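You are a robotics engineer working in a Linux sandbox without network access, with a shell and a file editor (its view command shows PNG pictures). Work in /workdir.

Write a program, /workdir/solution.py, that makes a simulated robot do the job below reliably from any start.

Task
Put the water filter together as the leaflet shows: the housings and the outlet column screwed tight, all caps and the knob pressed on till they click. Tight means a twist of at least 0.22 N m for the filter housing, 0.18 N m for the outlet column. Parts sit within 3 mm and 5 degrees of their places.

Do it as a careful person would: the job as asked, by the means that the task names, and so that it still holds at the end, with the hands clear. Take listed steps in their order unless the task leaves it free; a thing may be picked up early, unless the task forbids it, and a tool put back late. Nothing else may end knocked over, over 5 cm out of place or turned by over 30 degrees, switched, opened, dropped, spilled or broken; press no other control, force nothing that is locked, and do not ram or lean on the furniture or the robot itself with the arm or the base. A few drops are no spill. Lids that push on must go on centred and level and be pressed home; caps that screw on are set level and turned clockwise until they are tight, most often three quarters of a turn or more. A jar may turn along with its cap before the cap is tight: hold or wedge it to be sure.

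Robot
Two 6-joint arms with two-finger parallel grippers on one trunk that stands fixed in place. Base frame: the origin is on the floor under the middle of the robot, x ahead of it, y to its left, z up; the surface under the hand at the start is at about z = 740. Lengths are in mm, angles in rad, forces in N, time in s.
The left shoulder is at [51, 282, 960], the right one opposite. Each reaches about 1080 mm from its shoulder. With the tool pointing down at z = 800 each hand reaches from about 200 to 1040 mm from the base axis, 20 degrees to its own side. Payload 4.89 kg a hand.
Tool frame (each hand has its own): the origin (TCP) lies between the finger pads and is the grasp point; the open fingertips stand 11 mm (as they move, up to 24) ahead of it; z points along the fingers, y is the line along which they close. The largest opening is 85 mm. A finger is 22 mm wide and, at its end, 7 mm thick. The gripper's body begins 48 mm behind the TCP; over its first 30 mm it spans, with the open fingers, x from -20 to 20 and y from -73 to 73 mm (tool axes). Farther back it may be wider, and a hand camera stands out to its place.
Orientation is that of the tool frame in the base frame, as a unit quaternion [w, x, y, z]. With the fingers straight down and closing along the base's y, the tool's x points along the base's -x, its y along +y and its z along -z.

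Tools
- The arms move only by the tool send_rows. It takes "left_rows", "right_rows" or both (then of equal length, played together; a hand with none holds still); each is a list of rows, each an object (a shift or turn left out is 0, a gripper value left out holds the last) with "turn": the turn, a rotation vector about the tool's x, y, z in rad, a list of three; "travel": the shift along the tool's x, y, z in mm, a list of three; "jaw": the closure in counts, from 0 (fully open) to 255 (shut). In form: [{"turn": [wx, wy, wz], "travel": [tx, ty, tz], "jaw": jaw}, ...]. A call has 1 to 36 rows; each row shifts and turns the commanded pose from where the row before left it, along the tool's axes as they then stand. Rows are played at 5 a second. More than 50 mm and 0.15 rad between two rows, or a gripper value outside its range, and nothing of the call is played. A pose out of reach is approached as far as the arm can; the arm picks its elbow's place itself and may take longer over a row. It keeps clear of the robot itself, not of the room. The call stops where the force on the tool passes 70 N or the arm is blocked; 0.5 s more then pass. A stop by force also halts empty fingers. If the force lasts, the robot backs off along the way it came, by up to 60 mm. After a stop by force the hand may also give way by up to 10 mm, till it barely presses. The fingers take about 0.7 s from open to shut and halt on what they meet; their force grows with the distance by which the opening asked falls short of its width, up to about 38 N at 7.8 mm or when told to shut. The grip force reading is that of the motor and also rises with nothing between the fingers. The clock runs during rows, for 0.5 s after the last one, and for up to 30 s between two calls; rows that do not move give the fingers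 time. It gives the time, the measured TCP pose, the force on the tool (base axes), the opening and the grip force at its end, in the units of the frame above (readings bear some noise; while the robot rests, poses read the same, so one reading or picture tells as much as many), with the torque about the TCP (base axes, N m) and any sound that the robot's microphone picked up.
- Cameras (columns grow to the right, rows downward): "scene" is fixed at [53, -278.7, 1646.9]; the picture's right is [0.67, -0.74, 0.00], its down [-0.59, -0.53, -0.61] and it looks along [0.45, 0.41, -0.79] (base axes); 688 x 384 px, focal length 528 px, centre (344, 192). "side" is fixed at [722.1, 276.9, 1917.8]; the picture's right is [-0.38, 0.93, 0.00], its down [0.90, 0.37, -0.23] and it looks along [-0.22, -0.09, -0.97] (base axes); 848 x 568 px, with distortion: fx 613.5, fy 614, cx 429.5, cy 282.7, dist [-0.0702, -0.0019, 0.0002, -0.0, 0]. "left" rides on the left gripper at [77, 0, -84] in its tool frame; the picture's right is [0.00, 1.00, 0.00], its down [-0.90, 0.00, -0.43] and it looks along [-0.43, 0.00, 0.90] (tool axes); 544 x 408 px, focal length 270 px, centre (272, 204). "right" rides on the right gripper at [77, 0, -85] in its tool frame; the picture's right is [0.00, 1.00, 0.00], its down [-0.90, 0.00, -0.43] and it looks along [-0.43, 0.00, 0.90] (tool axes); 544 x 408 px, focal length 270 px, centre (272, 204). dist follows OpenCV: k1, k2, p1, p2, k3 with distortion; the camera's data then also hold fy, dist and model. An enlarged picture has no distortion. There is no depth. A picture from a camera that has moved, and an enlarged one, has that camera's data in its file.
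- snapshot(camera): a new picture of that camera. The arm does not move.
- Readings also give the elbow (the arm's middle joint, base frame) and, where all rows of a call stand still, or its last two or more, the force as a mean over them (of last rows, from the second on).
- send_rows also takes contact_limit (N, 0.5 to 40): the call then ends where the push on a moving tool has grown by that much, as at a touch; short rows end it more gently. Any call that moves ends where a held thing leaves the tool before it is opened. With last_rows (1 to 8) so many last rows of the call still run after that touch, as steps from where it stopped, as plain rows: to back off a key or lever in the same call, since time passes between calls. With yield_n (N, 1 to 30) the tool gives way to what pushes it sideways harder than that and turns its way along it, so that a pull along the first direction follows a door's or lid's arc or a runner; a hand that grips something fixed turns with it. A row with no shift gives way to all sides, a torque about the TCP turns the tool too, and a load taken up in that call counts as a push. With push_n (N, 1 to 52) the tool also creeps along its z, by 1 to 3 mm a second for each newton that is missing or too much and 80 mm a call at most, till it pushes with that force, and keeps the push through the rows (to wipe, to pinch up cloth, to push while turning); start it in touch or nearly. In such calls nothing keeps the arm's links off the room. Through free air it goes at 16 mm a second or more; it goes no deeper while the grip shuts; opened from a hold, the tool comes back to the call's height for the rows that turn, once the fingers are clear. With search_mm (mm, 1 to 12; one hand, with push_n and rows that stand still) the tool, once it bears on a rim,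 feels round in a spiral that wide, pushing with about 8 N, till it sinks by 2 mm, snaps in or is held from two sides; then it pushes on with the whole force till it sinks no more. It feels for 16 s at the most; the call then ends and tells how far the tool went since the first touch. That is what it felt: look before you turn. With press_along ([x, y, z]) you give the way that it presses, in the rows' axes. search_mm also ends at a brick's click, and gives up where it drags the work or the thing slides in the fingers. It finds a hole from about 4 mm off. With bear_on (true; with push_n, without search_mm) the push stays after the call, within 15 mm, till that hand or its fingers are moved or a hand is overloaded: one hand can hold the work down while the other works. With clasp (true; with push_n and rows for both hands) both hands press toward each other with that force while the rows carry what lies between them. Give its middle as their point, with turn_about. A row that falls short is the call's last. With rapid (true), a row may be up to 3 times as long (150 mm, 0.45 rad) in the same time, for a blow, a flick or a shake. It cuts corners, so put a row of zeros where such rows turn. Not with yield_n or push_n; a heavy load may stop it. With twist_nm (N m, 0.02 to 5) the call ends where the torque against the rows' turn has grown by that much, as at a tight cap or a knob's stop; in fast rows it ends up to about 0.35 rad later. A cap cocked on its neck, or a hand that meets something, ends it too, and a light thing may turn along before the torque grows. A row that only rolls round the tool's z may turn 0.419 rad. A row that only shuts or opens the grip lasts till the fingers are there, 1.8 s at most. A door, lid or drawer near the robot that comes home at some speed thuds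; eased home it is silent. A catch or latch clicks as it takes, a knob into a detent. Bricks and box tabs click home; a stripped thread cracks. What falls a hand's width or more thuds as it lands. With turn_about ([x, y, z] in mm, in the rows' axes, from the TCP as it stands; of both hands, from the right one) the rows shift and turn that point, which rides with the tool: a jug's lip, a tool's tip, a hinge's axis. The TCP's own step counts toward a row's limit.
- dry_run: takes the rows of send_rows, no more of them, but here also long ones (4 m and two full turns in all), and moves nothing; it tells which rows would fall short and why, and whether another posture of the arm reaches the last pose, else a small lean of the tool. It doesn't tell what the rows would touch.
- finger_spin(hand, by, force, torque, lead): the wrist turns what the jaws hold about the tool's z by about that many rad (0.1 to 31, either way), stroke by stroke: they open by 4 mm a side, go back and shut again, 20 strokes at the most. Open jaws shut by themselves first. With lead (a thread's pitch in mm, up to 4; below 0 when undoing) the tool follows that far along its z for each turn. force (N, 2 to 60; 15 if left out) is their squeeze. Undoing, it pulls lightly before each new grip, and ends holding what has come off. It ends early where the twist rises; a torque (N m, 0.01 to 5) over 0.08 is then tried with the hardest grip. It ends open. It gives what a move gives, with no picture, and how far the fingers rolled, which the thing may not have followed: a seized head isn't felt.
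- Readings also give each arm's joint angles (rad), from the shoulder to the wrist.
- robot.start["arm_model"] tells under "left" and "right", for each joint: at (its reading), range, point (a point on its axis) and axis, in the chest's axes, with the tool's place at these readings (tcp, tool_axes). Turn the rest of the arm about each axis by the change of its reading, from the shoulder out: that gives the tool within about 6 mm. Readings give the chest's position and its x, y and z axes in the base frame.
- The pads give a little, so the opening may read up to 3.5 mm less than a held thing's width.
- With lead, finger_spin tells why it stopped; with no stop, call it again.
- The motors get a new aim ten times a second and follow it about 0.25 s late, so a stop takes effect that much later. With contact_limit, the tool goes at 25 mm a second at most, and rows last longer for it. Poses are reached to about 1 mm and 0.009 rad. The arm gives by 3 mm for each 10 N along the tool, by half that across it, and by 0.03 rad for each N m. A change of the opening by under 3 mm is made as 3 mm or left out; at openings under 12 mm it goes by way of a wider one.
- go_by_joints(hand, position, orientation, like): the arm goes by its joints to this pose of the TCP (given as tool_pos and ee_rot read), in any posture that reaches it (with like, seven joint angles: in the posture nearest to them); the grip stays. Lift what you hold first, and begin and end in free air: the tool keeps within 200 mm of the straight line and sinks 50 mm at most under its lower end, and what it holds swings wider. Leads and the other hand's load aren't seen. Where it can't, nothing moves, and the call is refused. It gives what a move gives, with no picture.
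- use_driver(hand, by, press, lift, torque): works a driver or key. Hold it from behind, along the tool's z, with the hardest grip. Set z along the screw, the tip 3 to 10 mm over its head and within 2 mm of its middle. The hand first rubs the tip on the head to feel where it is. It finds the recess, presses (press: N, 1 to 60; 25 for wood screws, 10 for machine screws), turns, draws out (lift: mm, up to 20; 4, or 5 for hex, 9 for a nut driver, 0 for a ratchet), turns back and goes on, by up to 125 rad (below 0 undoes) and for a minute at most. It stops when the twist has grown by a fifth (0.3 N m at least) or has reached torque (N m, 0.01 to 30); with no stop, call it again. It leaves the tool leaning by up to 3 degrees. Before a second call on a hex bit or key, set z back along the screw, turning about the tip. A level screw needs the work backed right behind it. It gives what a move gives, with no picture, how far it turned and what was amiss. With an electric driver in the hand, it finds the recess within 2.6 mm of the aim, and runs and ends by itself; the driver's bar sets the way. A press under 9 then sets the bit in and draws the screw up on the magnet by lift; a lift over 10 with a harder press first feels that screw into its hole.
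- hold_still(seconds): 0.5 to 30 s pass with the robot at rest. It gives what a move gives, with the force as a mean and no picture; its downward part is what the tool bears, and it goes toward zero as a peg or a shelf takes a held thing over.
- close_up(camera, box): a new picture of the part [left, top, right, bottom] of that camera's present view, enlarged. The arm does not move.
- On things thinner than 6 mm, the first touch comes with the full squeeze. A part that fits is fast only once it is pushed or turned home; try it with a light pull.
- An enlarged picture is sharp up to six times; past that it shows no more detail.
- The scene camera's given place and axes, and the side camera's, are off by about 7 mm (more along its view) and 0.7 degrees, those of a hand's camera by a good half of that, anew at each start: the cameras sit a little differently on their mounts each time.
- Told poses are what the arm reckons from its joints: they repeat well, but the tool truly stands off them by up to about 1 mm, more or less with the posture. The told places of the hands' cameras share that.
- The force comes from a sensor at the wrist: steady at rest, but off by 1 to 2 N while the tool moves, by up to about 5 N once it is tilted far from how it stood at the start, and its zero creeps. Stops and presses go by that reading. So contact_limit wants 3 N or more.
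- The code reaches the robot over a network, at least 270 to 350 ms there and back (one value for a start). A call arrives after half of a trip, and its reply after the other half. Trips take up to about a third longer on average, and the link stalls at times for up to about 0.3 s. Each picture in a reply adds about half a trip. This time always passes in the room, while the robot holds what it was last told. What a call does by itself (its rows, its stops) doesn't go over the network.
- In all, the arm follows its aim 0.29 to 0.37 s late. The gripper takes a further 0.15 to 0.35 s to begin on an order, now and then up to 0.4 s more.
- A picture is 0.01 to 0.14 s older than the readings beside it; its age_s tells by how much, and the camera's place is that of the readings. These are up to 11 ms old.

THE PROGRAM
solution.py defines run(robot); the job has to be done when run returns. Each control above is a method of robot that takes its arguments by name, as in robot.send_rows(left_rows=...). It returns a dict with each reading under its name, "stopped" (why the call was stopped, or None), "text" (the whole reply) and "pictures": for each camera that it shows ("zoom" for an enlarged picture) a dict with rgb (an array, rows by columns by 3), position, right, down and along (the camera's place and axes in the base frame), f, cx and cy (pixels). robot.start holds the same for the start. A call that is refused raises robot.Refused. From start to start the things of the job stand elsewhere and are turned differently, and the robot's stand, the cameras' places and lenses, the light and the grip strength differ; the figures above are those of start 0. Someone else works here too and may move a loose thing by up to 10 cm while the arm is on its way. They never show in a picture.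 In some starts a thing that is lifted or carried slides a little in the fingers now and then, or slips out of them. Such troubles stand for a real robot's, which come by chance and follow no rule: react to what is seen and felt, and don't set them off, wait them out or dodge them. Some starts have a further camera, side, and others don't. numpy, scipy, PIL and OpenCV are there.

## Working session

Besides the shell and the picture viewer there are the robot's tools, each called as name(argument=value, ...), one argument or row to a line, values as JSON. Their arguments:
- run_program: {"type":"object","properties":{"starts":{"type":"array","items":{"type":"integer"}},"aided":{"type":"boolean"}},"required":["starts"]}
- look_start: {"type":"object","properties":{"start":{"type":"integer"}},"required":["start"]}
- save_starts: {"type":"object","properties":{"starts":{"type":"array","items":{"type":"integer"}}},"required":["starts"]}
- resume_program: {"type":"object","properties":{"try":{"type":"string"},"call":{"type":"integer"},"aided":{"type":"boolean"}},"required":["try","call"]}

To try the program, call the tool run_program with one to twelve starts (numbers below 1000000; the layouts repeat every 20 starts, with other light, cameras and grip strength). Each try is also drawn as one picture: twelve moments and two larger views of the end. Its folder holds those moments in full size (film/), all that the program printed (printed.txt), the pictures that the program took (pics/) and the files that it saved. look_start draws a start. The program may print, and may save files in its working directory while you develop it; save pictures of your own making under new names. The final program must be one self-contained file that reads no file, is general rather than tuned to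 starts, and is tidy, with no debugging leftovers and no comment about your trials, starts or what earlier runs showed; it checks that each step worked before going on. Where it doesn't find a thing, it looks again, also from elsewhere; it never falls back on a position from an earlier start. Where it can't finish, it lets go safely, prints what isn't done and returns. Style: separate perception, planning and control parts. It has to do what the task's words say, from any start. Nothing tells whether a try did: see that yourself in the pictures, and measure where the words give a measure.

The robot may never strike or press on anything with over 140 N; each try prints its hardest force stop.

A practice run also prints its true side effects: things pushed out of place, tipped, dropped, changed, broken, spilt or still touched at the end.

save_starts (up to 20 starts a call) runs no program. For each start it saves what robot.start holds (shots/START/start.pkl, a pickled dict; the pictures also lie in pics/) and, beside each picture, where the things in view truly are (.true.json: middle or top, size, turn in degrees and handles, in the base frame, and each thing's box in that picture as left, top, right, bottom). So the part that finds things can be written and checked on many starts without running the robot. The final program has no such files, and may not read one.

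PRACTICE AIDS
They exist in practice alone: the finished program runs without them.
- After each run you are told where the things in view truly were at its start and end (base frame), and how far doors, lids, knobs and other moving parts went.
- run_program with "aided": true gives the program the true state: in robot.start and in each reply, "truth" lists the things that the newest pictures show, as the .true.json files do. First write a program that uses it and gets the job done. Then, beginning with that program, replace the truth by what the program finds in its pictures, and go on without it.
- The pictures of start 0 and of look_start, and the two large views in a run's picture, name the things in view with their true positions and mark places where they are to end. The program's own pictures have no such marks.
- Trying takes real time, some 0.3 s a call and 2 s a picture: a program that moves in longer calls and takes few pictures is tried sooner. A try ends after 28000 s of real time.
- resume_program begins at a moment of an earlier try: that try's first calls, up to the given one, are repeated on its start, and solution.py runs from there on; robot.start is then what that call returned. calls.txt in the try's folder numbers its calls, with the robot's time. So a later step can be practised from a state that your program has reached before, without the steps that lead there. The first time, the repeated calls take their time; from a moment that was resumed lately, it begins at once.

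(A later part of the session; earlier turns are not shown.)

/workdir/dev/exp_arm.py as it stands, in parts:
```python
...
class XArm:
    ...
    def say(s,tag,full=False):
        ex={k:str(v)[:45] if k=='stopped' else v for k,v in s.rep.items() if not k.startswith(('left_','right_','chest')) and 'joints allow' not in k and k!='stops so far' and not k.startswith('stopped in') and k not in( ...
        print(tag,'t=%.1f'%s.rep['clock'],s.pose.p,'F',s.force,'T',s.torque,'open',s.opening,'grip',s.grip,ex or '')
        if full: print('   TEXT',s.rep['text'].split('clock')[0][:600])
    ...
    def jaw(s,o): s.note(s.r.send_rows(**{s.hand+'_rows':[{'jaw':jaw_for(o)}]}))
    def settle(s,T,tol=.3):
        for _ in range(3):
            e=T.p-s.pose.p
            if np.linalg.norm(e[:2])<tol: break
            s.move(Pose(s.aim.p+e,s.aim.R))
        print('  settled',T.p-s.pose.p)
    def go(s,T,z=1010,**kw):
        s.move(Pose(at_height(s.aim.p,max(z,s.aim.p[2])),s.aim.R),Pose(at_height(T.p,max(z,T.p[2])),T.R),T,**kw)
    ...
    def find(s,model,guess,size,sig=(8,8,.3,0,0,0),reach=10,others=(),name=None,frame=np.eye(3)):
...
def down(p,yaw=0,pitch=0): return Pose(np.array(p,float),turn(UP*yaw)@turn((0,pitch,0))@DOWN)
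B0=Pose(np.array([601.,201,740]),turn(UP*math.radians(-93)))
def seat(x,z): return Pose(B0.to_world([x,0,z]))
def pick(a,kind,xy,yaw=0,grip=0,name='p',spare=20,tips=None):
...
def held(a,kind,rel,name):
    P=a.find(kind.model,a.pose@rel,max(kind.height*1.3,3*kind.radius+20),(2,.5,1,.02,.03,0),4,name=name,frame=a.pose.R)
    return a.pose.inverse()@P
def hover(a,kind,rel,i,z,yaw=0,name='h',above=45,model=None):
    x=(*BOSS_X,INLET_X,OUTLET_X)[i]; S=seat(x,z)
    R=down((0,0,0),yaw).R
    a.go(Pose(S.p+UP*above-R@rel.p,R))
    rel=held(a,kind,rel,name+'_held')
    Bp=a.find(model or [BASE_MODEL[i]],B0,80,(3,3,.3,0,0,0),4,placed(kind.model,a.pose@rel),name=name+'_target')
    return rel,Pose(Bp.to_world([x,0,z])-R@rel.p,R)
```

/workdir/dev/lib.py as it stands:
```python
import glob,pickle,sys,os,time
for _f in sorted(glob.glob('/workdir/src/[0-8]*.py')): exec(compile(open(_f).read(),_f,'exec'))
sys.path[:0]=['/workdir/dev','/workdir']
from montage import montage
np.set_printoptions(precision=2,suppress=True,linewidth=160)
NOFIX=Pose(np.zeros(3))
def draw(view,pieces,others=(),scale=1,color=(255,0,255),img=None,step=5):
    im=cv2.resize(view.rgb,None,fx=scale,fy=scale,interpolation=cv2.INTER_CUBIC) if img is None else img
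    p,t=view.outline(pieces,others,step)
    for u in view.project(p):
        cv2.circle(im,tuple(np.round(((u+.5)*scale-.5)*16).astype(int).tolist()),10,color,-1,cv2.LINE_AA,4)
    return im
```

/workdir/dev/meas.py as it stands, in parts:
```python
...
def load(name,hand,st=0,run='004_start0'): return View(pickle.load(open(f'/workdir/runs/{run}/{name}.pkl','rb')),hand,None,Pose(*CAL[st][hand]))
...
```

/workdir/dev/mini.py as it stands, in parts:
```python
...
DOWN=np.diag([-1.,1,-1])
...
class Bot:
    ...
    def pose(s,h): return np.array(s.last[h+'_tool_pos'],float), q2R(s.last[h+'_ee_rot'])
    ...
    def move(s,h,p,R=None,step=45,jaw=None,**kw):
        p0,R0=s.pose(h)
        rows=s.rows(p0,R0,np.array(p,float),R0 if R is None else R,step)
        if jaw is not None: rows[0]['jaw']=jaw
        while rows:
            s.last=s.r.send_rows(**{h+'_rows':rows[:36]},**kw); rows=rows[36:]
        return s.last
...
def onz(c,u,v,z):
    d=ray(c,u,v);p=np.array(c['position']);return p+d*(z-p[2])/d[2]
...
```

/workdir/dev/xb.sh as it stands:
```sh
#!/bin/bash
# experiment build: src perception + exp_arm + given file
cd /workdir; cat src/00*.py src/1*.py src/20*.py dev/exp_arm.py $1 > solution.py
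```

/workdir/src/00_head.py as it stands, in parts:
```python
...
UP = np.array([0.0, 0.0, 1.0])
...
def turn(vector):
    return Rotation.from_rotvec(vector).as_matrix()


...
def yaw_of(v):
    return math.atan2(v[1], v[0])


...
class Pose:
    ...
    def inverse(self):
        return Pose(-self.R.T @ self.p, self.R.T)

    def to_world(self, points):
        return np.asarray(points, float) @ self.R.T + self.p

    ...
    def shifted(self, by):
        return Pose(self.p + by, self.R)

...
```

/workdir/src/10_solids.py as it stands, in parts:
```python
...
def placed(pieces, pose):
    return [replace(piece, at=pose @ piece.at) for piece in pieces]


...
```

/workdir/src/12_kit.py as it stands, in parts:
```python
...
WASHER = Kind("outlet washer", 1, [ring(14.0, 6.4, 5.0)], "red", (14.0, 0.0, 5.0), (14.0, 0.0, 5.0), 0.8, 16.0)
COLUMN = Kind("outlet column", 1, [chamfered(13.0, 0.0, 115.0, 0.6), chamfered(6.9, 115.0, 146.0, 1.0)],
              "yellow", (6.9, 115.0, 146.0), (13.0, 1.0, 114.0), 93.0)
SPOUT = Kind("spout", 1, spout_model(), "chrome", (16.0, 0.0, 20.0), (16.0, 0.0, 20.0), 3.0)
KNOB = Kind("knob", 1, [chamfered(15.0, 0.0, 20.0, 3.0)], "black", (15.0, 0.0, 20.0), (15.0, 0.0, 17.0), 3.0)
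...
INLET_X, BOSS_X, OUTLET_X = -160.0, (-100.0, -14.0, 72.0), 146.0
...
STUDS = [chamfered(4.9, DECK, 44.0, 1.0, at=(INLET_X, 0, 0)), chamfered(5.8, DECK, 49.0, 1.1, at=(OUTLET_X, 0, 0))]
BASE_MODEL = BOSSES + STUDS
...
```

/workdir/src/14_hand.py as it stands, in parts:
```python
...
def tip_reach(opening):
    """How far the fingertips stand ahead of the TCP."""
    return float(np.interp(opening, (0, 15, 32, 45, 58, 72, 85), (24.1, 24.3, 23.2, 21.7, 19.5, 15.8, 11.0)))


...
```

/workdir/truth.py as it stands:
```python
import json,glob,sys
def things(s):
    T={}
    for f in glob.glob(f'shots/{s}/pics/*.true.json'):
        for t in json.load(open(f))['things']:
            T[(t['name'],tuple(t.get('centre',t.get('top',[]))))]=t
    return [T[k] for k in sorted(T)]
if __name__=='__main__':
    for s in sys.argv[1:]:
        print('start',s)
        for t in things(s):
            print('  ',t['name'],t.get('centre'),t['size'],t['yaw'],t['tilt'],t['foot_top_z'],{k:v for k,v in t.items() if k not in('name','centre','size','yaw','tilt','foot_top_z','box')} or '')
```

View /workdir/pics/m.png

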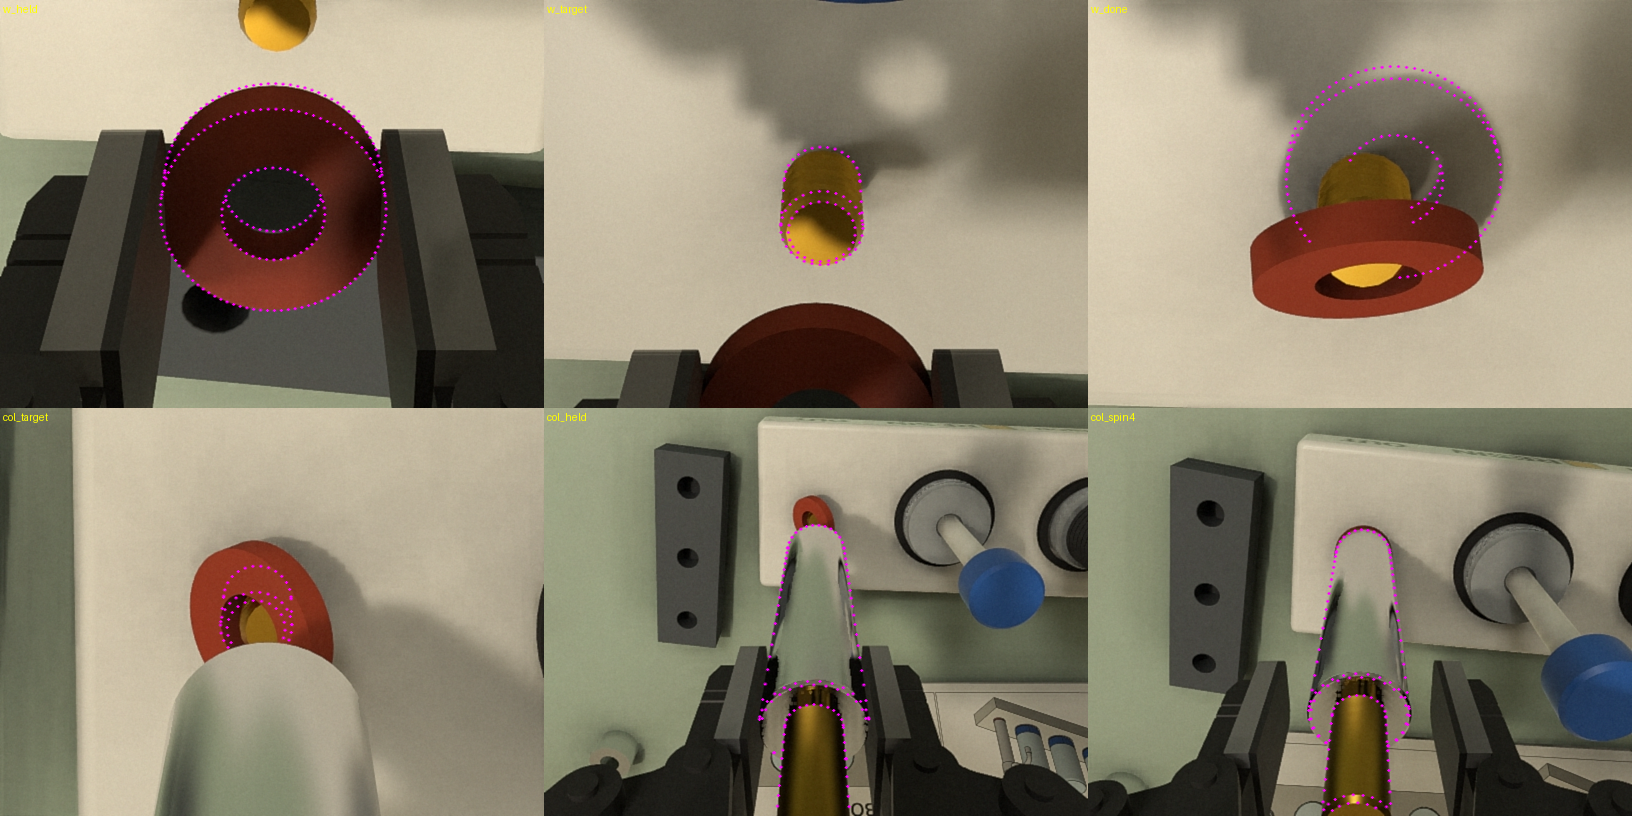

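```bash
cd /workdir
cat > dev/e9.py <<'EOF'
def run(robot):
    a=XArm(robot,'left'); B0.p[:]=[600.3,203,740]
    rel=Pose(np.array([.2,0,23.4]),DOWN.T); R=down((0,0,0),-math.pi/2).R
    a.move(a.aim.shifted(UP*150),step=20); a.go(Pose(seat(146,32).p+UP*60-R@rel.p,R),step=25)
    Bp=a.find([BASE_MODEL[4]],B0,80,(3,3,.3,0,0,0),4,placed(WASHER.model,a.pose@rel),name='w_target')
    T=Pose(Bp.to_world([146,0,32])-R@rel.p,R)
    a.move(T.shifted(UP*22),step=20); a.settle(T.shifted(UP*22)); a.say('above')
    a.move(T.shifted(UP*1.5),step=2,contact_limit=3); a.say('touch'); print('gap',a.pose.p-T.p)
    a.find(WASHER.model,a.pose@rel,70,name='w_low')
    a.jaw(38); a.move(a.aim.shifted(UP*50)); a.find(WASHER.model,seat(OUTLET_X,32),70,(.5,.5,8,.02,.02,0),8,placed(STUDS,B0),name='w_done')
EOF
dev/xb.sh dev/e9.py
cat > dev/e10.py <<'EOF'
def run(robot):
    a=XArm(robot,'left'); B0.p[:]=[600.3,203,740]; R=XArm(robot,'right')
    a.move(a.aim.shifted(UP*90),down((330,520,1150)))
    a=R; P=Pose(np.array([802.5,-107.5,740]),turn(UP*math.radians(-30))); yaw=math.radians(-30)
    a.go(down(P.p+UP*80,yaw),jaw=50); P=a.find(SPOUT.model,P,170,(8,8,.3,0,0,.1),name='s_find'); yaw=yaw_of(P.R[:,0]); print(math.degrees(yaw))
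    T=down(P.p+UP*(3+tip_reach(32)),yaw); a.move(T,step=20); a.settle(T); a.jaw(0); a.say('grip'); rel=a.pose.inverse()@P
    a.move(a.aim.shifted(UP*240),step=15); a.say('lift')
    y2=math.radians(-92-90); S=Pose(seat(146,152).p,turn(UP*y2)); T=S@rel.inverse()
    a.move(Pose(T.p+UP*75,turn(UP*math.radians(-100))@DOWN),T.shifted(UP*75),step=25); a.say('hover')
    rel2=held(a,SPOUT,rel,'s_held'); print(rel.p,rel2.p)
    C=a.find(COLUMN.model[1:],seat(146,37),90,(3,3,.5,0,0,0),5,placed(SPOUT.model,a.pose@rel),name='s_target')
    S.p[:2]=C.p[:2]; T=S@rel.inverse()
    a.move(T.shifted(UP*36),step=20); a.settle(T.shifted(UP*36)); a.say('above')
    a.move(T.shifted(-UP*3),step=3,contact_limit=4); a.say('touch'); print('gap',a.pose.p-T.p)
    a.move(still=5,push_n=12); a.say('push'); print('gap',a.pose.p-T.p)
    a.jaw(46); a.move(a.aim.shifted(UP*60)); a.find(SPOUT.model,S,170,(.5,.5,5,.01,.01,.05),5,placed(COLUMN.model,C),name='s_done')
    rel=pick(a,KNOB,(445,-135),0,name='k'); a.move(a.aim.shifted(UP*180),step=20)
    rel,T=hover(a,KNOB,rel,4,172,0,name='k',above=55,model=placed(COLUMN.model[1:],Pose(np.array([146,0,37.]))))
    a.move(T.shifted(UP*16),step=20); a.settle(T.shifted(UP*16)); a.say('above')
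    a.move(T.shifted(-UP*6),step=3,contact_limit=4); a.say('touch'); print('gap',a.pose.p-T.p)
    for f in (8,15,30):
        a.move(still=6,push_n=f); a.say('push%d'%f); print('gap',a.pose.p-T.p)
    a.jaw(46); a.move(a.aim.shifted(UP*60)); a.find(KNOB.model,seat(146,172),80,(.5,.5,5,.01,.01,.0),5,name='k_done')
EOF
python - <<'EOF'
exec(open('/workdir/dev/meas.py').read())
D=pickle.load(open('/workdir/runs/006_start0/data.pkl','rb'))
import json
c=json.load(open('/workdir/start0/pics/000_scene.json')); print(list(c))
from mini import onz
print(onz(c,399,330,755))
EOF
```

```text
['position', 'right', 'down', 'along', 'f', 'cx', 'cy', 'age_s']
[398.4  -97.59 755.  ]
```

resume_program(
  try="015_start0",
  call=378,
  aided=true,
)

```text
start 0: the program ran to its end; ended at 706 s after 11 calls; force stops 0; side effects: none; picture: runs/017_start0/film.png
truly, at the start (base frame, mm): filter base middle [601.0, 201.0, 764.0], turned -93.0 degrees; housing seal middle [423.0, 315.0, 758.0], turned -91.0 degrees; riser pipe middle [580.0, -19.0, 798.0], turned -97.0 degrees; sediment cartridge middle [500.0, 402.0, 776.0], turned -151.0 degrees; housing seal middle [422.0, 227.0, 758.0], turned -91.0 degrees; riser pipe middle [625.0, -25.0, 798.0], turned -97.0 degrees; carbon cartridge middle [377.0, 402.0, 776.0], turned -26.0 degrees; housing seal middle [421.0, 139.0, 758.0], turned -91.0 degrees; riser pipe middle [669.0, -30.0, 798.0], turned -97.0 degrees; resin cartridge middle [655.0, 647.0, 776.0], turned 54.0 degrees; outlet washer middle [421.0, 72.0, 758.0], turned -91.0 degrees; filter spout middle [836.0, -128.0, 760.0], turned 60.0 degrees; retainer cap middle [695.0, 91.0, 748.0], turned -136.0 degrees; filter housing middle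 [408.0, 516.0, 769.0], turned -53.0 degrees; retainer cap middle [484.0, -5.0, 748.0], turned 131.0 degrees; filter housing middle [563.0, 621.0, 769.0], turned -74.0 degrees
truly, at the end (base frame, mm): filter base middle [599.0, 203.0, 764.0], turned -92.0 degrees; housing seal middle [604.0, 303.0, 774.0], turned -98.0 degrees; sediment cartridge middle [604.0, 303.0, 825.0], turned -150.0 degrees; housing seal middle [601.0, 216.0, 774.0], turned -92.0 degrees; carbon cartridge middle [600.0, 216.0, 825.0], turned -26.0 degrees; housing seal middle [597.0, 131.0, 774.0], turned -91.0 degrees; riser pipe middle [596.0, 131.0, 824.0], turned -96.0 degrees; resin cartridge middle [655.0, 647.0, 776.0], turned 54.0 degrees; outlet washer middle [594.0, 59.0, 774.0], turned -89.0 degrees; filter spout middle [836.0, -128.0, 760.0], turned 60.0 degrees; retainer cap middle [600.0, 217.0, 870.0], turned -50.0 degrees; filter housing middle [603.0, 303.0, 834.0], turned 121.0 degrees; retainer cap middle [604.0, 303.0, 870.0], turned 132.0 degrees; filter housing middle [563.0, 621.0, 769.0], turned -74.0 degrees; retainer cap middle [596.0, 131.0, 870.0], turned -101.0 degrees; filter housing middle [707.0, 513.0, 769.0], turned -34.0 degrees
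  fit w_target [600.98 204.61 740.38] d [0.68 1.61 0.38] axis [-0.   0.  57.3] sup 0.63 133
  settled [-0.16 -0.09  0.58]
above t=700.1 [593.5  58.7 817.2] F [ 0.2 -0.5 -0.1] T [ 0.08  0.03 -0.01] open 25.0 grip 3.1 
touch t=701.9 [593.5  58.5 811.4] F [0.5 0.2 0.1] T [-0.02  0.08 -0.01] open 26.5 grip 7.8 {'stopped': 'stopped in row 5 (left hand): the force on th'}
gap [ 0.16 -0.11 15.62]
  fit w_low [587.84  45.18 788.03] d [ -5.56 -13.55   0.03] axis [ 0.24 -0.08 57.3 ] sup 0.06 217
  fit w_done [593.68  58.52 771.56] d [ 1.02  1.32 -0.44] axis [ 0.05  0.43 57.3 ] sup 0.96 251
```

```bash
cd /workdir; sed -i 's/(445,-135)/(398,-98)/' dev/e10.py; dev/xb.sh dev/e10.py
```

```text
(no output)
```

resume_program(
  try="016_start0",
  call=417,
  aided=true,
)

```text
start 0: the program ran to its end; ended at 952 s after 37 calls; force stops 0; side effects: none; picture: runs/018_start0/film.png
truly, at the start (base frame, mm): filter base middle [601.0, 201.0, 764.0], turned -93.0 degrees; housing seal middle [423.0, 315.0, 758.0], turned -91.0 degrees; riser pipe middle [580.0, -19.0, 798.0], turned -97.0 degrees; sediment cartridge middle [500.0, 402.0, 776.0], turned -151.0 degrees; housing seal middle [422.0, 227.0, 758.0], turned -91.0 degrees; riser pipe middle [625.0, -25.0, 798.0], turned -97.0 degrees; carbon cartridge middle [377.0, 402.0, 776.0], turned -26.0 degrees; housing seal middle [421.0, 139.0, 758.0], turned -91.0 degrees; riser pipe middle [669.0, -30.0, 798.0], turned -97.0 degrees; resin cartridge middle [655.0, 647.0, 776.0], turned 54.0 degrees; outlet washer middle [421.0, 72.0, 758.0], turned -91.0 degrees; filter spout middle [836.0, -128.0, 760.0], turned 60.0 degrees; retainer cap middle [695.0, 91.0, 748.0], turned -136.0 degrees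; filter housing middle [408.0, 516.0, 769.0], turned -53.0 degrees; retainer cap middle [484.0, -5.0, 748.0], turned 131.0 degrees; filter housing middle [563.0, 621.0, 769.0], turned -74.0 degrees
truly, at the end (base frame, mm): filter base middle [599.0, 202.0, 764.0], turned -92.0 degrees; housing seal middle [604.0, 302.0, 774.0], turned -98.0 degrees; sediment cartridge middle [604.0, 302.0, 825.0], turned -151.0 degrees; housing seal middle [601.0, 215.0, 774.0], turned -92.0 degrees; carbon cartridge middle [600.0, 216.0, 825.0], turned -26.0 degrees; housing seal middle [597.0, 130.0, 774.0], turned -91.0 degrees; riser pipe middle [596.0, 130.0, 824.0], turned -96.0 degrees; resin cartridge middle [655.0, 647.0, 776.0], turned 54.0 degrees; outlet washer middle [593.0, 58.0, 774.0], turned -90.0 degrees; filter spout middle [562.0, 35.0, 912.0], turned -55.0 degrees; retainer cap middle [600.0, 216.0, 870.0], turned -50.0 degrees; filter housing middle [603.0, 302.0, 834.0], turned 121.0 degrees; retainer cap middle [604.0, 301.0, 870.0], turned 132.0 degrees; filter housing middle [563.0, 621.0, 769.0], turned -74.0 degrees; retainer cap middle [596.0, 130.0, 870.0], turned -101.0 degrees; filter housing middle [707.0, 513.0, 769.0], turned -34.0 degrees
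2
-29.957105885538727
  settled [-0.28 -0.03 -0.7 ]
grip t=895.1 [ 802.3 -108.4  766.9] F [ 0.  -0.8  0. ] T [ 0.09  0.06 -0.02] open 32.0 grip 38.0 
lift t=899.3 [ 801.7 -108.  1006.3] F [ 0.3 -0.7 -1.3] T [ 0.1   0.11 -0.01] open 32.0 grip 37.5 
hover t=903.8 [593.3  56.2 992.5] F [-0.1 -0.4 -0.6] T [0.05 0.01 0.  ] open 32.0 grip 37.7 {'right hand out of reach, approached as far as the arm can': 'row 18 (row 18: joint 6 at its end (1 is at the shoulder); short by 1.0 mm and 0.14 rad)'}
  fit s_held [593.77  56.69 965.4 ] d [ 0.56  0.1  -0.3 ] axis [-0.02 -0.16 57.3 ] sup 0.81 360
[ 0.18 -0.25 26.8 ] [ 0.69 -0.   27.1 ]
  fit s_target [593.83  57.79 778.18] d [1.17 0.59 1.18] axis [ 0.  -0.  57.3] sup 0.96 152
  settled [0.14 0.05 1.  ]
above t=906.5 [593.5  57.5 953.8] F [ 0.5 -0.6 -0.3] T [ 0.09  0.08 -0.01] open 32.0 grip 37.3 
touch t=908.3 [593.8  57.2 948.2] F [-1.3 -1.2  0.3] T [0.06 0.09 0.01] open 32.0 grip 37.5 {'stopped': 'stopped in row 4 (right hand): the force on t'}
gap [ 0.16 -0.35 29.4 ]
push t=910.3 [593.3  57.  933. ] F [ 0.4 -0.3 -0.6] T [ 0.04  0.08 -0.01] open 32.0 grip 37.7 
gap [-0.34 -0.55 14.2 ]
  fit s_done [593.29  57.49 902.28] d [-0.54 -0.3  10.28] axis [-2.5  -1.44 57.23] sup 0.63 188
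  fit k_find [406.59 -98.87 740.13] d [ 8.59 -0.87  0.13] axis [-0.  -0.  57.3] sup 0.80 302
  settled [0.39 0.43 0.76]
gripped t=928.1 [406.2 -99.3 765.8] F [ 0.6 -0.5  0.5] T [0.06 0.1  0.01] open 29.6 grip 37.8 
lifted t=929.8 [406.  -98.6 825.9] F [ 0.2 -0.1 -0.4] T [0.01 0.06 0.  ] open 29.6 grip 37.2 
  fit k_held [592.85  56.61 967.55] d [-0.14 -0.57  0.02] axis [-0.06 -0.06 57.3 ] sup 0.82 373
  fit k_target [600.12 202.84 740.75] d [-0.18 -0.16  0.75] axis [-0.   0.  57.3] sup 0.57 172
  settled [ 0.13 -0.13 -0.9 ]
above t=939.1 [592.1  57.2 955.3] F [ 0.8 -0.6  0.7] T [0.05 0.15 0.02] open 29.6 grip 36.9 
touch t=941.7 [592.4  56.9 939.1] F [ 0.3 -0.7  1.1] T [0.08 0.07 0.  ] open 29.6 grip 38.0 {'stopped': 'stopped in row 8 (right hand): the force on t'}
gap [ 0.17 -0.17  0.7 ]
push8 t=943.9 [592.6  57.1 939. ] F [-0.9 -1.7  8.8] T [0.08 0.07 0.  ] open 29.6 grip 37.4 
gap [0.37 0.03 0.6 ]
push15 t=946.1 [592.7  57.1 938.9] F [ 0.4 -0.9 14.4] T [0.11 0.13 0.  ] open 29.6 grip 37.0 
gap [0.47 0.03 0.5 ]
push30 t=948.3 [593.   57.1 935.6] F [-2.9 -3.3 27.7] T [ 0.15  0.07 -0.03] open 29.6 grip 36.5 {'heard': 'snap'}
gap [ 0.77  0.03 -2.8 ]
  fit k_done [592.66  57.05 912.32] d [-0.   -0.15  0.32] axis [-0.06 -0.03 57.3 ] sup 0.81 308
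```

```bash
cd /workdir
cat > dev/e11.py <<'EOF'
def run(robot):
    a=XArm(robot,'left')
    a.jaw(53.5); a.say('grip')
    for sign in (-1,):
      for k in range(14):
        a.move(Pose(a.aim.p,a.aim.R@turn((0,0,sign*.025))),still=2); print(k,round(yaw_of(a.pose.R[:,0]),3),a.torque,a.force,a.rep.get('left_mean force'),a.rep.get('heard',''))
    a.jaw(72); a.move(a.aim.shifted(UP*100))
    T=Pose(np.array([560,250,1000.]),a.aim.R); a.move(T)
    print('plain',T.p-a.pose.p)
    for k in range(6):
        a.move(Pose(a.aim.p+T.p-a.pose.p,a.aim.R)); print('int',T.p-a.pose.p,a.aim.p-T.p)
    for k in range(7):
        G=Pose(a.aim.p+(T.p-a.pose.p if k>2 else 0),a.aim.R); a.move(G.shifted([3,3,3]),G,step=1.8); print('wig',T.p-a.pose.p,a.aim.p-T.p)
    for k in range(4):
        a.move(a.aim.shifted(-UP*10),step=4); print('down',T.p-a.pose.p)
EOF
dev/xb.sh dev/e11.py
```

```text
(no output)
```

resume_program(
  try="015_start0",
  call=361,
  aided=true,
)

```text
start 0: the program ran to its end; ended at 718 s after 35 calls; force stops 0; side effects: none; picture: runs/019_start0/film.png
truly, at the start (base frame, mm): filter base middle [601.0, 201.0, 764.0], turned -93.0 degrees; housing seal middle [423.0, 315.0, 758.0], turned -91.0 degrees; riser pipe middle [580.0, -19.0, 798.0], turned -97.0 degrees; sediment cartridge middle [500.0, 402.0, 776.0], turned -151.0 degrees; housing seal middle [422.0, 227.0, 758.0], turned -91.0 degrees; riser pipe middle [625.0, -25.0, 798.0], turned -97.0 degrees; carbon cartridge middle [377.0, 402.0, 776.0], turned -26.0 degrees; housing seal middle [421.0, 139.0, 758.0], turned -91.0 degrees; riser pipe middle [669.0, -30.0, 798.0], turned -97.0 degrees; resin cartridge middle [655.0, 647.0, 776.0], turned 54.0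 degrees; outlet washer middle [421.0, 72.0, 758.0], turned -91.0 degrees; filter spout middle [836.0, -128.0, 760.0], turned 60.0 degrees; retainer cap middle [695.0, 91.0, 748.0], turned -136.0 degrees; filter housing middle [408.0, 516.0, 769.0], turned -53.0 degrees; retainer cap middle [484.0, -5.0, 748.0], turned 131.0 degrees; filter housing middle [563.0, 621.0, 769.0], turned -74.0 degrees
truly, at the end (base frame, mm): filter base middle [600.0, 203.0, 764.0], turned -93.0 degrees; housing seal middle [605.0, 303.0, 774.0], turned -98.0 degrees; sediment cartridge middle [605.0, 302.0, 825.0], turned -150.0 degrees; housing seal middle [601.0, 216.0, 774.0], turned -93.0 degrees; carbon cartridge middle [600.0, 216.0, 825.0], turned -26.0 degrees; housing seal middle [597.0, 131.0, 774.0], turned -92.0 degrees; riser pipe middle [597.0, 131.0, 824.0], turned -96.0 degrees; resin cartridge middle [655.0, 647.0, 776.0], turned 54.0 degrees; outlet washer middle [421.0, 72.0, 758.0], turned -91.0 degrees; filter spout middle [836.0, -128.0, 760.0], turned 60.0 degrees; retainer cap middle [600.0, 217.0, 870.0], turned -50.0 degrees; filter housing middle [604.0, 303.0, 834.0], turned 141.0 degrees; retainer cap middle [604.0, 303.0, 870.0], turned 132.0 degrees; filter housing middle [563.0, 621.0, 769.0], turned -74.0 degrees; retainer cap middle [597.0, 131.0, 870.0], turned -101.0 degrees; filter housing middle [707.0, 513.0, 769.0], turned -34.0 degrees
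grip t=661.3 [604.8 302.8 886.1] F [ 1.3 -0.4  0.2] T [ 0.23  0.11 -0.26] open 56.9 grip 18.1 
0 -2.636 [ 0.24  0.12 -0.29] [ 1.7 -0.4  0.6] [0.34, 0.27, 0.72] 
1 -2.611 [ 0.13 -0.01 -0.25] [ 1.6 -0.2 -0.6] [0.24, 0.22, 0.51] 
2 -2.585 [-0.27 -0.25 -0.15] [ 0.2  0.2 -0.2] [0.19, 0.07, 0.51] 
3 -2.558 [0.23 0.22 0.02] [-0.4 -0.2  1. ] [-0.15, 0.0, 0.63] 
4 -2.53 [0.27 0.29 0.05] [-0.3 -0.3  1. ] [0.23, 0.03, 0.19] 
5 -2.503 [ 0.31  0.26 -0.05] [ 1.  0. -1.] [0.77, -0.16, 0.04] 
6 -2.478 [0.18 0.25 0.02] [ 1.6  0.2 -0.4] [0.4, 0.21, 0.19] 
7 -2.458 [ 0.    0.05 -0.02] [0.4 0.2 0.1] [0.34, 0.32, 0.06] 
8 -2.431 [ 0.19  0.12 -0.06] [ 0.9 -0.4  0.2] [0.46, 0.01, 0.21] 
9 -2.405 [ 0.24  0.25 -0.05] [ 2.1 -0.3  0. ] [1.01, -0.22, 0.2] 
10 -2.379 [-0.07  0.07 -0.05] [0.2 0.5 0.2] [0.63, 0.69, 0.13] 
11 -2.358 [ 0.08  0.24 -0.04] [ 0.9 -0.1 -0.3] [0.61, -0.14, 0.13] 
12 -2.332 [ 0.14  0.14 -0.04] [ 0.2 -0.5  0.2] [0.52, -0.36, -0.1] 
13 -2.306 [ 0.25  0.21 -0.04] [ 0.8 -0.5 -0.2] [0.69, -0.37, 0.04] 
plain [ 0.7 -0.6  0.6]
int [-0.2  0.3 -0.5] [ 0.7 -0.6  0.6]
int [-0.2  0.2 -0.5] [ 0.5 -0.3  0.1]
int [-0.1  0.2  0.6] [ 0.3 -0.1 -0.4]
int [ 0.4 -0.8 -0.7] [0.2 0.1 0.2]
int [-0.5  0.2  0.6] [ 0.6 -0.7 -0.5]
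int [-0.5  0.1  0.6] [ 0.1 -0.5  0.1]
wig [ 0.  -0.1  0.1] [ 0.1 -0.5  0.1]
wig [ 0.1  0.3 -0.6] [ 0.1 -0.5  0.1]
wig [ 0.2  0.5 -0.5] [ 0.1 -0.5  0.1]
wig [ 0.5 -0.7  0.9] [ 0.3 -0.  -0.4]
wig [-0.5  0.4 -0.8] [ 0.8 -0.7  0.5]
wig [ 0.2 -0.5  1.1] [ 0.3 -0.3 -0.3]
wig [-0.5  0.3 -0.4] [ 0.5 -0.8  0.8]
down [-0.2  0.2  9. ]
down [-0.2  0.3 19. ]
down [-0.2  0.4 28.8]
down [-0.6  0.4 38.5]
```

```bash
cd /workdir; cat > dev/e11.py <<'EOF'
def rd(a,tag):
    T=[]
    for j in range(4):
        a.move(still=1); T.append(a.torque[2])
    print(tag,'%.3f'%yaw_of(a.pose.R[:,0]),np.array(T),'%.2f'%np.mean(T),a.rep.get('heard',''))
def run(robot):
    a=XArm(robot,'left')
    a.move(Pose(a.aim.p,a.aim.R@turn((0,0,.22))),ang=.05); rd(a,'pre')
    for k in range(12):
        a.move(Pose(a.aim.p,a.aim.R@turn((0,0,.015)))); rd(a,'cw')
    for k in range(10):
        a.move(Pose(a.aim.p,a.aim.R@turn((0,0,-.015)))); rd(a,'ccw')
EOF
dev/xb.sh dev/e11.py
```

```text
(no output)
```

resume_program(
  try="019_start0",
  call=376,
  aided=true,
)

```text
start 0: the program ran to its end; ended at 823 s after 115 calls; force stops 0; side effects: wf housing0 is still touched; picture: runs/020_start0/film.png
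truly, at the start (base frame, mm): filter base middle [601.0, 201.0, 764.0], turned -93.0 degrees; housing seal middle [423.0, 315.0, 758.0], turned -91.0 degrees; riser pipe middle [580.0, -19.0, 798.0], turned -97.0 degrees; sediment cartridge middle [500.0, 402.0, 776.0], turned -151.0 degrees; housing seal middle [422.0, 227.0, 758.0], turned -91.0 degrees; riser pipe middle [625.0, -25.0, 798.0], turned -97.0 degrees; carbon cartridge middle [377.0, 402.0, 776.0], turned -26.0 degrees; housing seal middle [421.0, 139.0, 758.0], turned -91.0 degrees; riser pipe middle [669.0, -30.0, 798.0], turned -97.0 degrees; resin cartridge middle [655.0, 647.0, 776.0], turned 54.0 degrees; outlet washer middle [421.0, 72.0, 758.0], turned -91.0 degrees; filter spout middle [836.0, -128.0, 760.0], turned 60.0 degrees; retainer cap middle [695.0, 91.0, 748.0], turned -136.0 degrees; filter housing middle [408.0, 516.0, 769.0], turned -53.0 degrees; retainer cap middle [484.0, -5.0, 748.0], turned 131.0 degrees; filter housing middle [563.0, 621.0, 769.0], turned -74.0 degrees
truly, at the end (base frame, mm): filter base middle [599.0, 203.0, 764.0], turned -93.0 degrees; housing seal middle [604.0, 303.0, 774.0], turned -98.0 degrees; sediment cartridge middle [605.0, 302.0, 825.0], turned -150.0 degrees; housing seal middle [601.0, 216.0, 774.0], turned -93.0 degrees; carbon cartridge middle [600.0, 216.0, 825.0], turned -26.0 degrees; housing seal middle [597.0, 131.0, 774.0], turned -92.0 degrees; riser pipe middle [596.0, 131.0, 824.0], turned -96.0 degrees; resin cartridge middle [655.0, 647.0, 776.0], turned 54.0 degrees; outlet washer middle [421.0, 72.0, 758.0], turned -91.0 degrees; filter spout middle [836.0, -128.0, 760.0], turned 60.0 degrees; retainer cap middle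 [600.0, 217.0, 870.0], turned -50.0 degrees; filter housing middle [604.0, 303.0, 834.0], turned 132.0 degrees; retainer cap middle [604.0, 303.0, 870.0], turned 132.0 degrees; filter housing middle [563.0, 621.0, 769.0], turned -74.0 degrees; retainer cap middle [596.0, 131.0, 870.0], turned -101.0 degrees; filter housing middle [707.0, 513.0, 769.0], turned -34.0 degrees
pre -2.522 [0.08 0.01 0.08 0.07] 0.06 
cw -2.539 [0.   0.1  0.09 0.04] 0.06 
cw -2.558 [-0.14 -0.15  0.1   0.05] -0.04 
cw -2.566 [-0.13  0.07 -0.13  0.11] -0.02 
cw -2.585 [ 0.15 -0.15 -0.17 -0.04] -0.05 
cw -2.597 [-0.09 -0.1  -0.08  0.12] -0.04 
cw -2.613 [-0.08 -0.16  0.11 -0.08] -0.05 
cw -2.626 [ 0.06 -0.11  0.23  0.18] 0.09 
cw -2.644 [ 0.12  0.08 -0.06 -0.14] 0.00 
cw -2.661 [ 0.02 -0.1  -0.1  -0.2 ] -0.10 
cw -2.672 [ 0.06 -0.2  -0.04  0.18] -0.00 
cw -2.692 [ 0.15 -0.09 -0.17  0.13] 0.00 
cw -2.704 [0.11 0.11 0.04 0.07] 0.08 
ccw -2.690 [-0.23  0.01  0.08 -0.19] -0.08 
ccw -2.673 [ 0.09  0.01 -0.16 -0.18] -0.06 
ccw -2.659 [-0.16 -0.01 -0.18 -0.08] -0.11 
ccw -2.644 [-0.13 -0.14 -0.13 -0.01] -0.10 
ccw -2.630 [-0.12 -0.02  0.04 -0.06] -0.04 
ccw -2.613 [-0.09 -0.01 -0.01  0.09] -0.00 
ccw -2.599 [-0.06  0.   -0.02  0.  ] -0.02 
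ccw -2.582 [-0.06 -0.05  0.02  0.03] -0.01 
ccw -2.568 [-0.03  0.04 -0.03 -0.03] -0.01 
ccw -2.559 [-0.03  0.   -0.03  0.03] -0.01
```

```bash
cd /workdir
cat > dev/e11.py <<'EOF'
def run(robot):
    a=XArm(robot,'left')
    a.move(a.aim.shifted(UP*130)); a.say('fast lift')
    a.move(a.aim.shifted([170,-120,0])); a.say('fast across')
    a.move(a.aim.shifted([-170,120,0])); a.say('fast back')
    a.move(a.aim.shifted(-UP*130)); a.say('fast down')
    a.move(a.aim.shifted(UP*130)); a.say('fast lift')
EOF
dev/xb.sh dev/e11.py
python - <<'EOF'
import json,sys,numpy as np
sys.path[:0]=['/workdir','/workdir/dev']
from truth import things
from mini import onz
c=json.load(open('/workdir/start0/pics/000_side.json')); c['f']=613.5
for z in (797,):
    for uv in ((180,38),(545,178),(205,0)): print(onz(c,*uv,z).round())
for s in range(20):
    T=things(s); b=[t for t in T if 'base' in t['name']][0]
    print(s,'base',b['centre'][:2],b['yaw'],'risers',[tuple(map(int,t['centre'][:2])) for t in T if 'riser' in t['name']][::2],'washer',[tuple(map(int,t['centre'][:2])) for t in T if 'washer' in t['name']],'seal ymax',max(t['centre'][1] for t in T if 'seal' in t['name']))
EOF
```

```text
[ 182. -503.  797.]
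[190. 305. 797.]
[  81. -497.  797.]
0 base [601.0, 201.0] -93.0 risers [(580, -19), (669, -30)] washer [(421, 72)] seal ymax 315.0
1 base [582.0, 200.0] -86.0 risers [(526, -22), (615, -36)] washer [(384, 24)] seal ymax 261.0
2 base [613.0, 153.0] 81.0 risers [(542, -101), (630, -84)] washer [(467, 21)] seal ymax 264.0
3 base [600.0, 159.0] -83.0 risers [(527, -69), (614, -89)] washer [(464, 98)] seal ymax 337.0
4 base [493.0, 197.0] -89.0 risers [(437, -30), (527, -30)] washer [(306, 97)] seal ymax 339.0
5 base [517.0, 57.0] -95.0 risers [(467, -214), (557, -207)] washer [(379, -38)] seal ymax 205.0
6 base [516.0, 246.0] -90.0 risers [(463, -40), (542, 5)] washer [(415, 126)] seal ymax 369.0
7 base [450.0, 237.0] -82.0 risers [(444, -2), (534, 10)] washer [(319, 131)] seal ymax 373.0
8 base [553.0, 139.0] -91.0 risers [(413, -158), (493, -116)] washer [(331, -2)] seal ymax 240.0
9 base [598.0, 265.0] -89.0 risers [(589, 35), (679, 36)] washer [(486, 190)] seal ymax 432.0
10 base [526.0, 249.0] -99.0 risers [(439, -27), (529, -31)] washer [(353, 63)] seal ymax 305.0
11 base [449.0, 197.0] 91.0 risers [(462, -123), (552, -118)] washer [(307, 31)] seal ymax 272.0
12 base [595.0, 281.0] -96.0 risers [(467, -96), (539, -42)] washer [(403, 95)] seal ymax 338.0
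13 base [462.0, 242.0] -80.0 risers [(406, 9), (495, -5)] washer [(316, 80)] seal ymax 323.0
14 base [436.0, 108.0] -90.0 risers [(530, -106), (614, -74)] washer [(303, -5)] seal ymax 238.0
15 base [521.0, 164.0] -89.0 risers [(459, -79), (548, -84)] washer [(306, 17)] seal ymax 260.0
16 base [622.0, 203.0] -101.0 risers [(599, -32), (688, -43)] washer [(462, 69)] seal ymax 312.0
17 base [464.0, 168.0] -87.0 risers [(402, -62), (492, -59)] washer [(312, 14)] seal ymax 257.0
18 base [597.0, 94.0] -88.0 risers [(558, -135), (648, -135)] washer [(457, -74)] seal ymax 168.0
19 base [538.0, 196.0] -85.0 risers [(497, -54), (587, -59)] washer [(415, 70)] seal ymax 313.0
```

resume_program(
  try="012_start0",
  call=306,
  aided=true,
)

```text
start 0: the program ran to its end; ended at 529 s after 5 calls; force stops 0; side effects: wf housing0 is still touched; picture: runs/021_start0/film.png
truly, at the start (base frame, mm): filter base middle [601.0, 201.0, 764.0], turned -93.0 degrees; housing seal middle [423.0, 315.0, 758.0], turned -91.0 degrees; riser pipe middle [580.0, -19.0, 798.0], turned -97.0 degrees; sediment cartridge middle [500.0, 402.0, 776.0], turned -151.0 degrees; housing seal middle [422.0, 227.0, 758.0], turned -91.0 degrees; riser pipe middle [625.0, -25.0, 798.0], turned -97.0 degrees; carbon cartridge middle [377.0, 402.0, 776.0], turned -26.0 degrees; housing seal middle [421.0, 139.0, 758.0], turned -91.0 degrees; riser pipe middle [669.0, -30.0, 798.0], turned -97.0 degrees; resin cartridge middle [655.0, 647.0, 776.0], turned 54.0 degrees; outlet washer middle [421.0, 72.0, 758.0], turned -91.0 degrees; filter spout middle [836.0, -128.0, 760.0], turned 60.0 degrees; retainer cap middle [695.0, 91.0, 748.0], turned -136.0 degrees; filter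 housing middle [408.0, 516.0, 769.0], turned -53.0 degrees; retainer cap middle [484.0, -5.0, 748.0], turned 131.0 degrees; filter housing middle [563.0, 621.0, 769.0], turned -74.0 degrees
truly, at the end (base frame, mm): filter base middle [600.0, 203.0, 764.0], turned -93.0 degrees; housing seal middle [605.0, 303.0, 774.0], turned -98.0 degrees; sediment cartridge middle [605.0, 302.0, 825.0], turned -151.0 degrees; housing seal middle [602.0, 216.0, 774.0], turned -93.0 degrees; carbon cartridge middle [601.0, 216.0, 825.0], turned -26.0 degrees; housing seal middle [597.0, 131.0, 781.0], turned -91.0 degrees; riser pipe middle [597.0, 131.0, 824.0], turned -96.0 degrees; resin cartridge middle [655.0, 647.0, 776.0], turned 54.0 degrees; outlet washer middle [421.0, 72.0, 758.0], turned -91.0 degrees; filter spout middle [836.0, -128.0, 760.0], turned 60.0 degrees; retainer cap middle [601.0, 217.0, 870.0], turned -50.0 degrees; filter housing middle [431.0, 421.0, 987.0], turned 126.0 degrees; retainer cap middle [605.0, 303.0, 870.0], turned 131.0 degrees; filter housing middle [563.0, 621.0, 769.0], turned -74.0 degrees; retainer cap middle [597.0, 131.0, 870.0], turned -102.0 degrees; filter housing middle [707.0, 513.0, 769.0], turned -34.0 degrees
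fast lift t=519.9 [ 430.9  420.7 1038. ] F [ 0.1  0.1 -1.4] T [ 0.01  0.04 -0.02] open 56.6 grip 36.5 
fast across t=522.9 [ 600.4  302.2 1038.4] F [ 0.2 -0.3 -0.8] T [ 0.05  0.05 -0.01] open 56.6 grip 37.1 
fast back t=525.7 [ 430.9  421.5 1037.9] F [ 0.2 -0.1 -0.9] T [ 0.04  0.04 -0.03] open 56.6 grip 37.2 
fast down t=527.3 [431.5 420.6 908.4] F [-0.4  0.  -0.9] T [ 0.01 -0.06 -0.01] open 56.6 grip 36.6 
fast lift t=528.9 [ 431.   421.2 1038.1] F [ 0.2 -0.2 -1. ] T [ 0.03  0.03 -0.03] open 56.6 grip 36.5
```

```bash
cd /workdir
python dev/s1.py 0 1 2 3 4 5 6 7 8 | grep -v '^[a-z]'
```

```text
0 table x 335..950 left 750 base [600.94 200.73] -93 [0.24, 0.86, 0.25, 0.14] 3
    housi:0.84,0.79,0.74|- resin:0.66|0.54 carbo:0.70|0.42 sedim:0.69|0.64 seal:1.38,1.24,1.13|0.27 outle:0.92|0.55 riser:0.75,0.60,0.60|0.59 outle:0.73|0.64 retai:0.93,0.91,0.87|0.49 inlet:0.95|0.46 knob:0.61|0.54 spout:1.29|0.86
   err:  resin cartridge 14 riser pipe 375 riser pipe 353 riser pipe 336 sediment cartridge 10 t=7.8
1 table x 287..898 left 750 base [581.54 200.17] -86 [0.27, 0.82, 0.11, 0.21] 2
    housi:0.98,0.81,0.74|- resin:0.75|0.62 carbo:0.63|0.37 sedim:0.73|0.68 seal:1.31,1.27,1.17|0.29 outle:0.94|0.58 riser:0.57,0.56,0.56|0.55 outle:0.75|0.62 retai:0.94,0.90,0.89|0.52 inlet:0.92|0.52 knob:0.58|0.57 spout:0.96|0.80
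   err:  housing 7 riser pipe 480 riser pipe 471 riser pipe 466 sediment cartridge 10 t=7.4
2 table x 335..950 left 700 base [613.05 153.12] 81 [0.88, 0.31, 0.26, 0.16] 2
    housi:0.99,0.76,0.72|- resin:0.67|0.59 carbo:0.66|0.26 sedim:0.66|0.61 seal:1.38,1.33,1.27|0.23 outle:0.94|0.59 riser:0.61,0.60,0.59|0.59 outle:0.80|0.67 retai:0.95,0.93,0.91|0.51 inlet:0.86|0.61 knob:0.63|0.61 spout:1.16|0.82
   err:  riser pipe 449 riser pipe 456 riser pipe 464 sediment cartridge 661 t=7.0
3 table x 287..903 left 700 base [600.4  158.18] -83 [0.25, 0.8, 0.1, 0.25] 1
    housi:0.86,0.78,0.67|0.24 resin:0.74|0.60 carbo:0.69|0.26 sedim:0.75|0.62 seal:1.15,1.05,0.94|- outle:0.93|0.55 riser:0.78,0.71,0.68|0.62 outle:0.80|0.67 retai:0.92,0.89,0.83|0.59 inlet:0.93|0.69 knob:0.67|0.65 spout:1.11|0.77
   err:  riser pipe 489 riser pipe 465 riser pipe 445 sediment cartridge 6 t=7.2
4 table x 187..800 left 750 base [491.92 196.29] -89 [0.26, 0.88, 0.54, 0.2] 2
    housi:0.95,0.91,0.78|- resin:0.76|0.59 carbo:0.76|0.39 sedim:0.62|0.59 seal:1.33,1.22,1.12|0.25 outle:0.87|0.63 riser:0.60,0.59,0.59|0.57 outle:0.76|0.74 retai:0.95,0.94,0.92|0.52 inlet:0.93|0.72 knob:0.68|0.39 spout:1.06|0.81
   err:  housing 6 resin cartridge 7 riser pipe 469 riser pipe 468 riser pipe 470 sediment cartridge 841 t=7.3
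5 table x 284..899 left 602 base [517.37  57.94] -95 [0.22, 0.84, 0.17, 0.16] 2
    housi:0.92,0.88,0.58|- resin:0.76|0.56 carbo:0.75|0.29 sedim:0.73|0.69 seal:1.14,0.94,0.92|- outle:0.89|0.54 riser:0.78,0.58,0.55|0.49 outle:0.75|0.74 retai:0.93,0.91,0.85|0.58 inlet:0.92|0.65 knob:0.63|0.63 spout:1.31|0.85
   err:  housing 7 housing 8 riser pipe 464 riser pipe 447 riser pipe 432 t=7.2
6 table x 285..896 left 748 base [515.14 245.06] -90 [0.21, 0.79, 0.15, 0.18] 2
    housi:0.93,0.70,0.67|- resin:0.74|0.59 carbo:0.71|0.38 sedim:0.69|0.59 seal:1.20,1.18,1.07|0.25 outle:0.91|0.57 riser:0.57,0.56,0.55|0.53 outle:0.71|0.60 retai:0.94,0.86,0.86|0.50 inlet:0.94|0.61 knob:0.65|0.59 spout:1.23|0.79
   err:  housing 12 riser pipe 469 riser pipe 484 riser pipe 503 t=7.4
7 table x 188..802 left 747 base [449.15 236.3 ] -82 [0.26, 0.89, 0.16, 0.22] 3
    housi:0.93,0.78,0.76|- resin:0.73|0.60 carbo:0.51|0.40 sedim:0.65|0.63 seal:1.42,1.37,1.37|0.25 outle:0.86|0.63 riser:0.58,0.58,0.57|0.54 outle:0.77|0.74 retai:0.93,0.91,0.81|0.53 inlet:0.94|0.70 knob:0.64|0.41 spout:1.10|0.86
   err:  housing 6 resin cartridge 6 riser pipe 497 riser pipe 502 riser pipe 510 t=8.1
8 table x 237..849 left 652 base [552.55 139.45] -91 [0.26, 0.87, 0.16, 0.14] 3
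    housi:0.91,0.78,0.70|- resin:0.79|0.77 carbo:0.63|0.24 sedim:0.73|0.68 seal:1.39,1.27,1.26|- outle:0.90|0.57 riser:0.67,0.66,0.59|0.52 outle:0.76|0.72 retai:0.93,0.92,0.92|0.63 inlet:0.94|0.55 knob:0.61|0.58 spout:0.99|0.83
   err:  housing 13 resin cartridge 625 riser pipe 444 riser pipe 458 riser pipe 477 t=8.1
```

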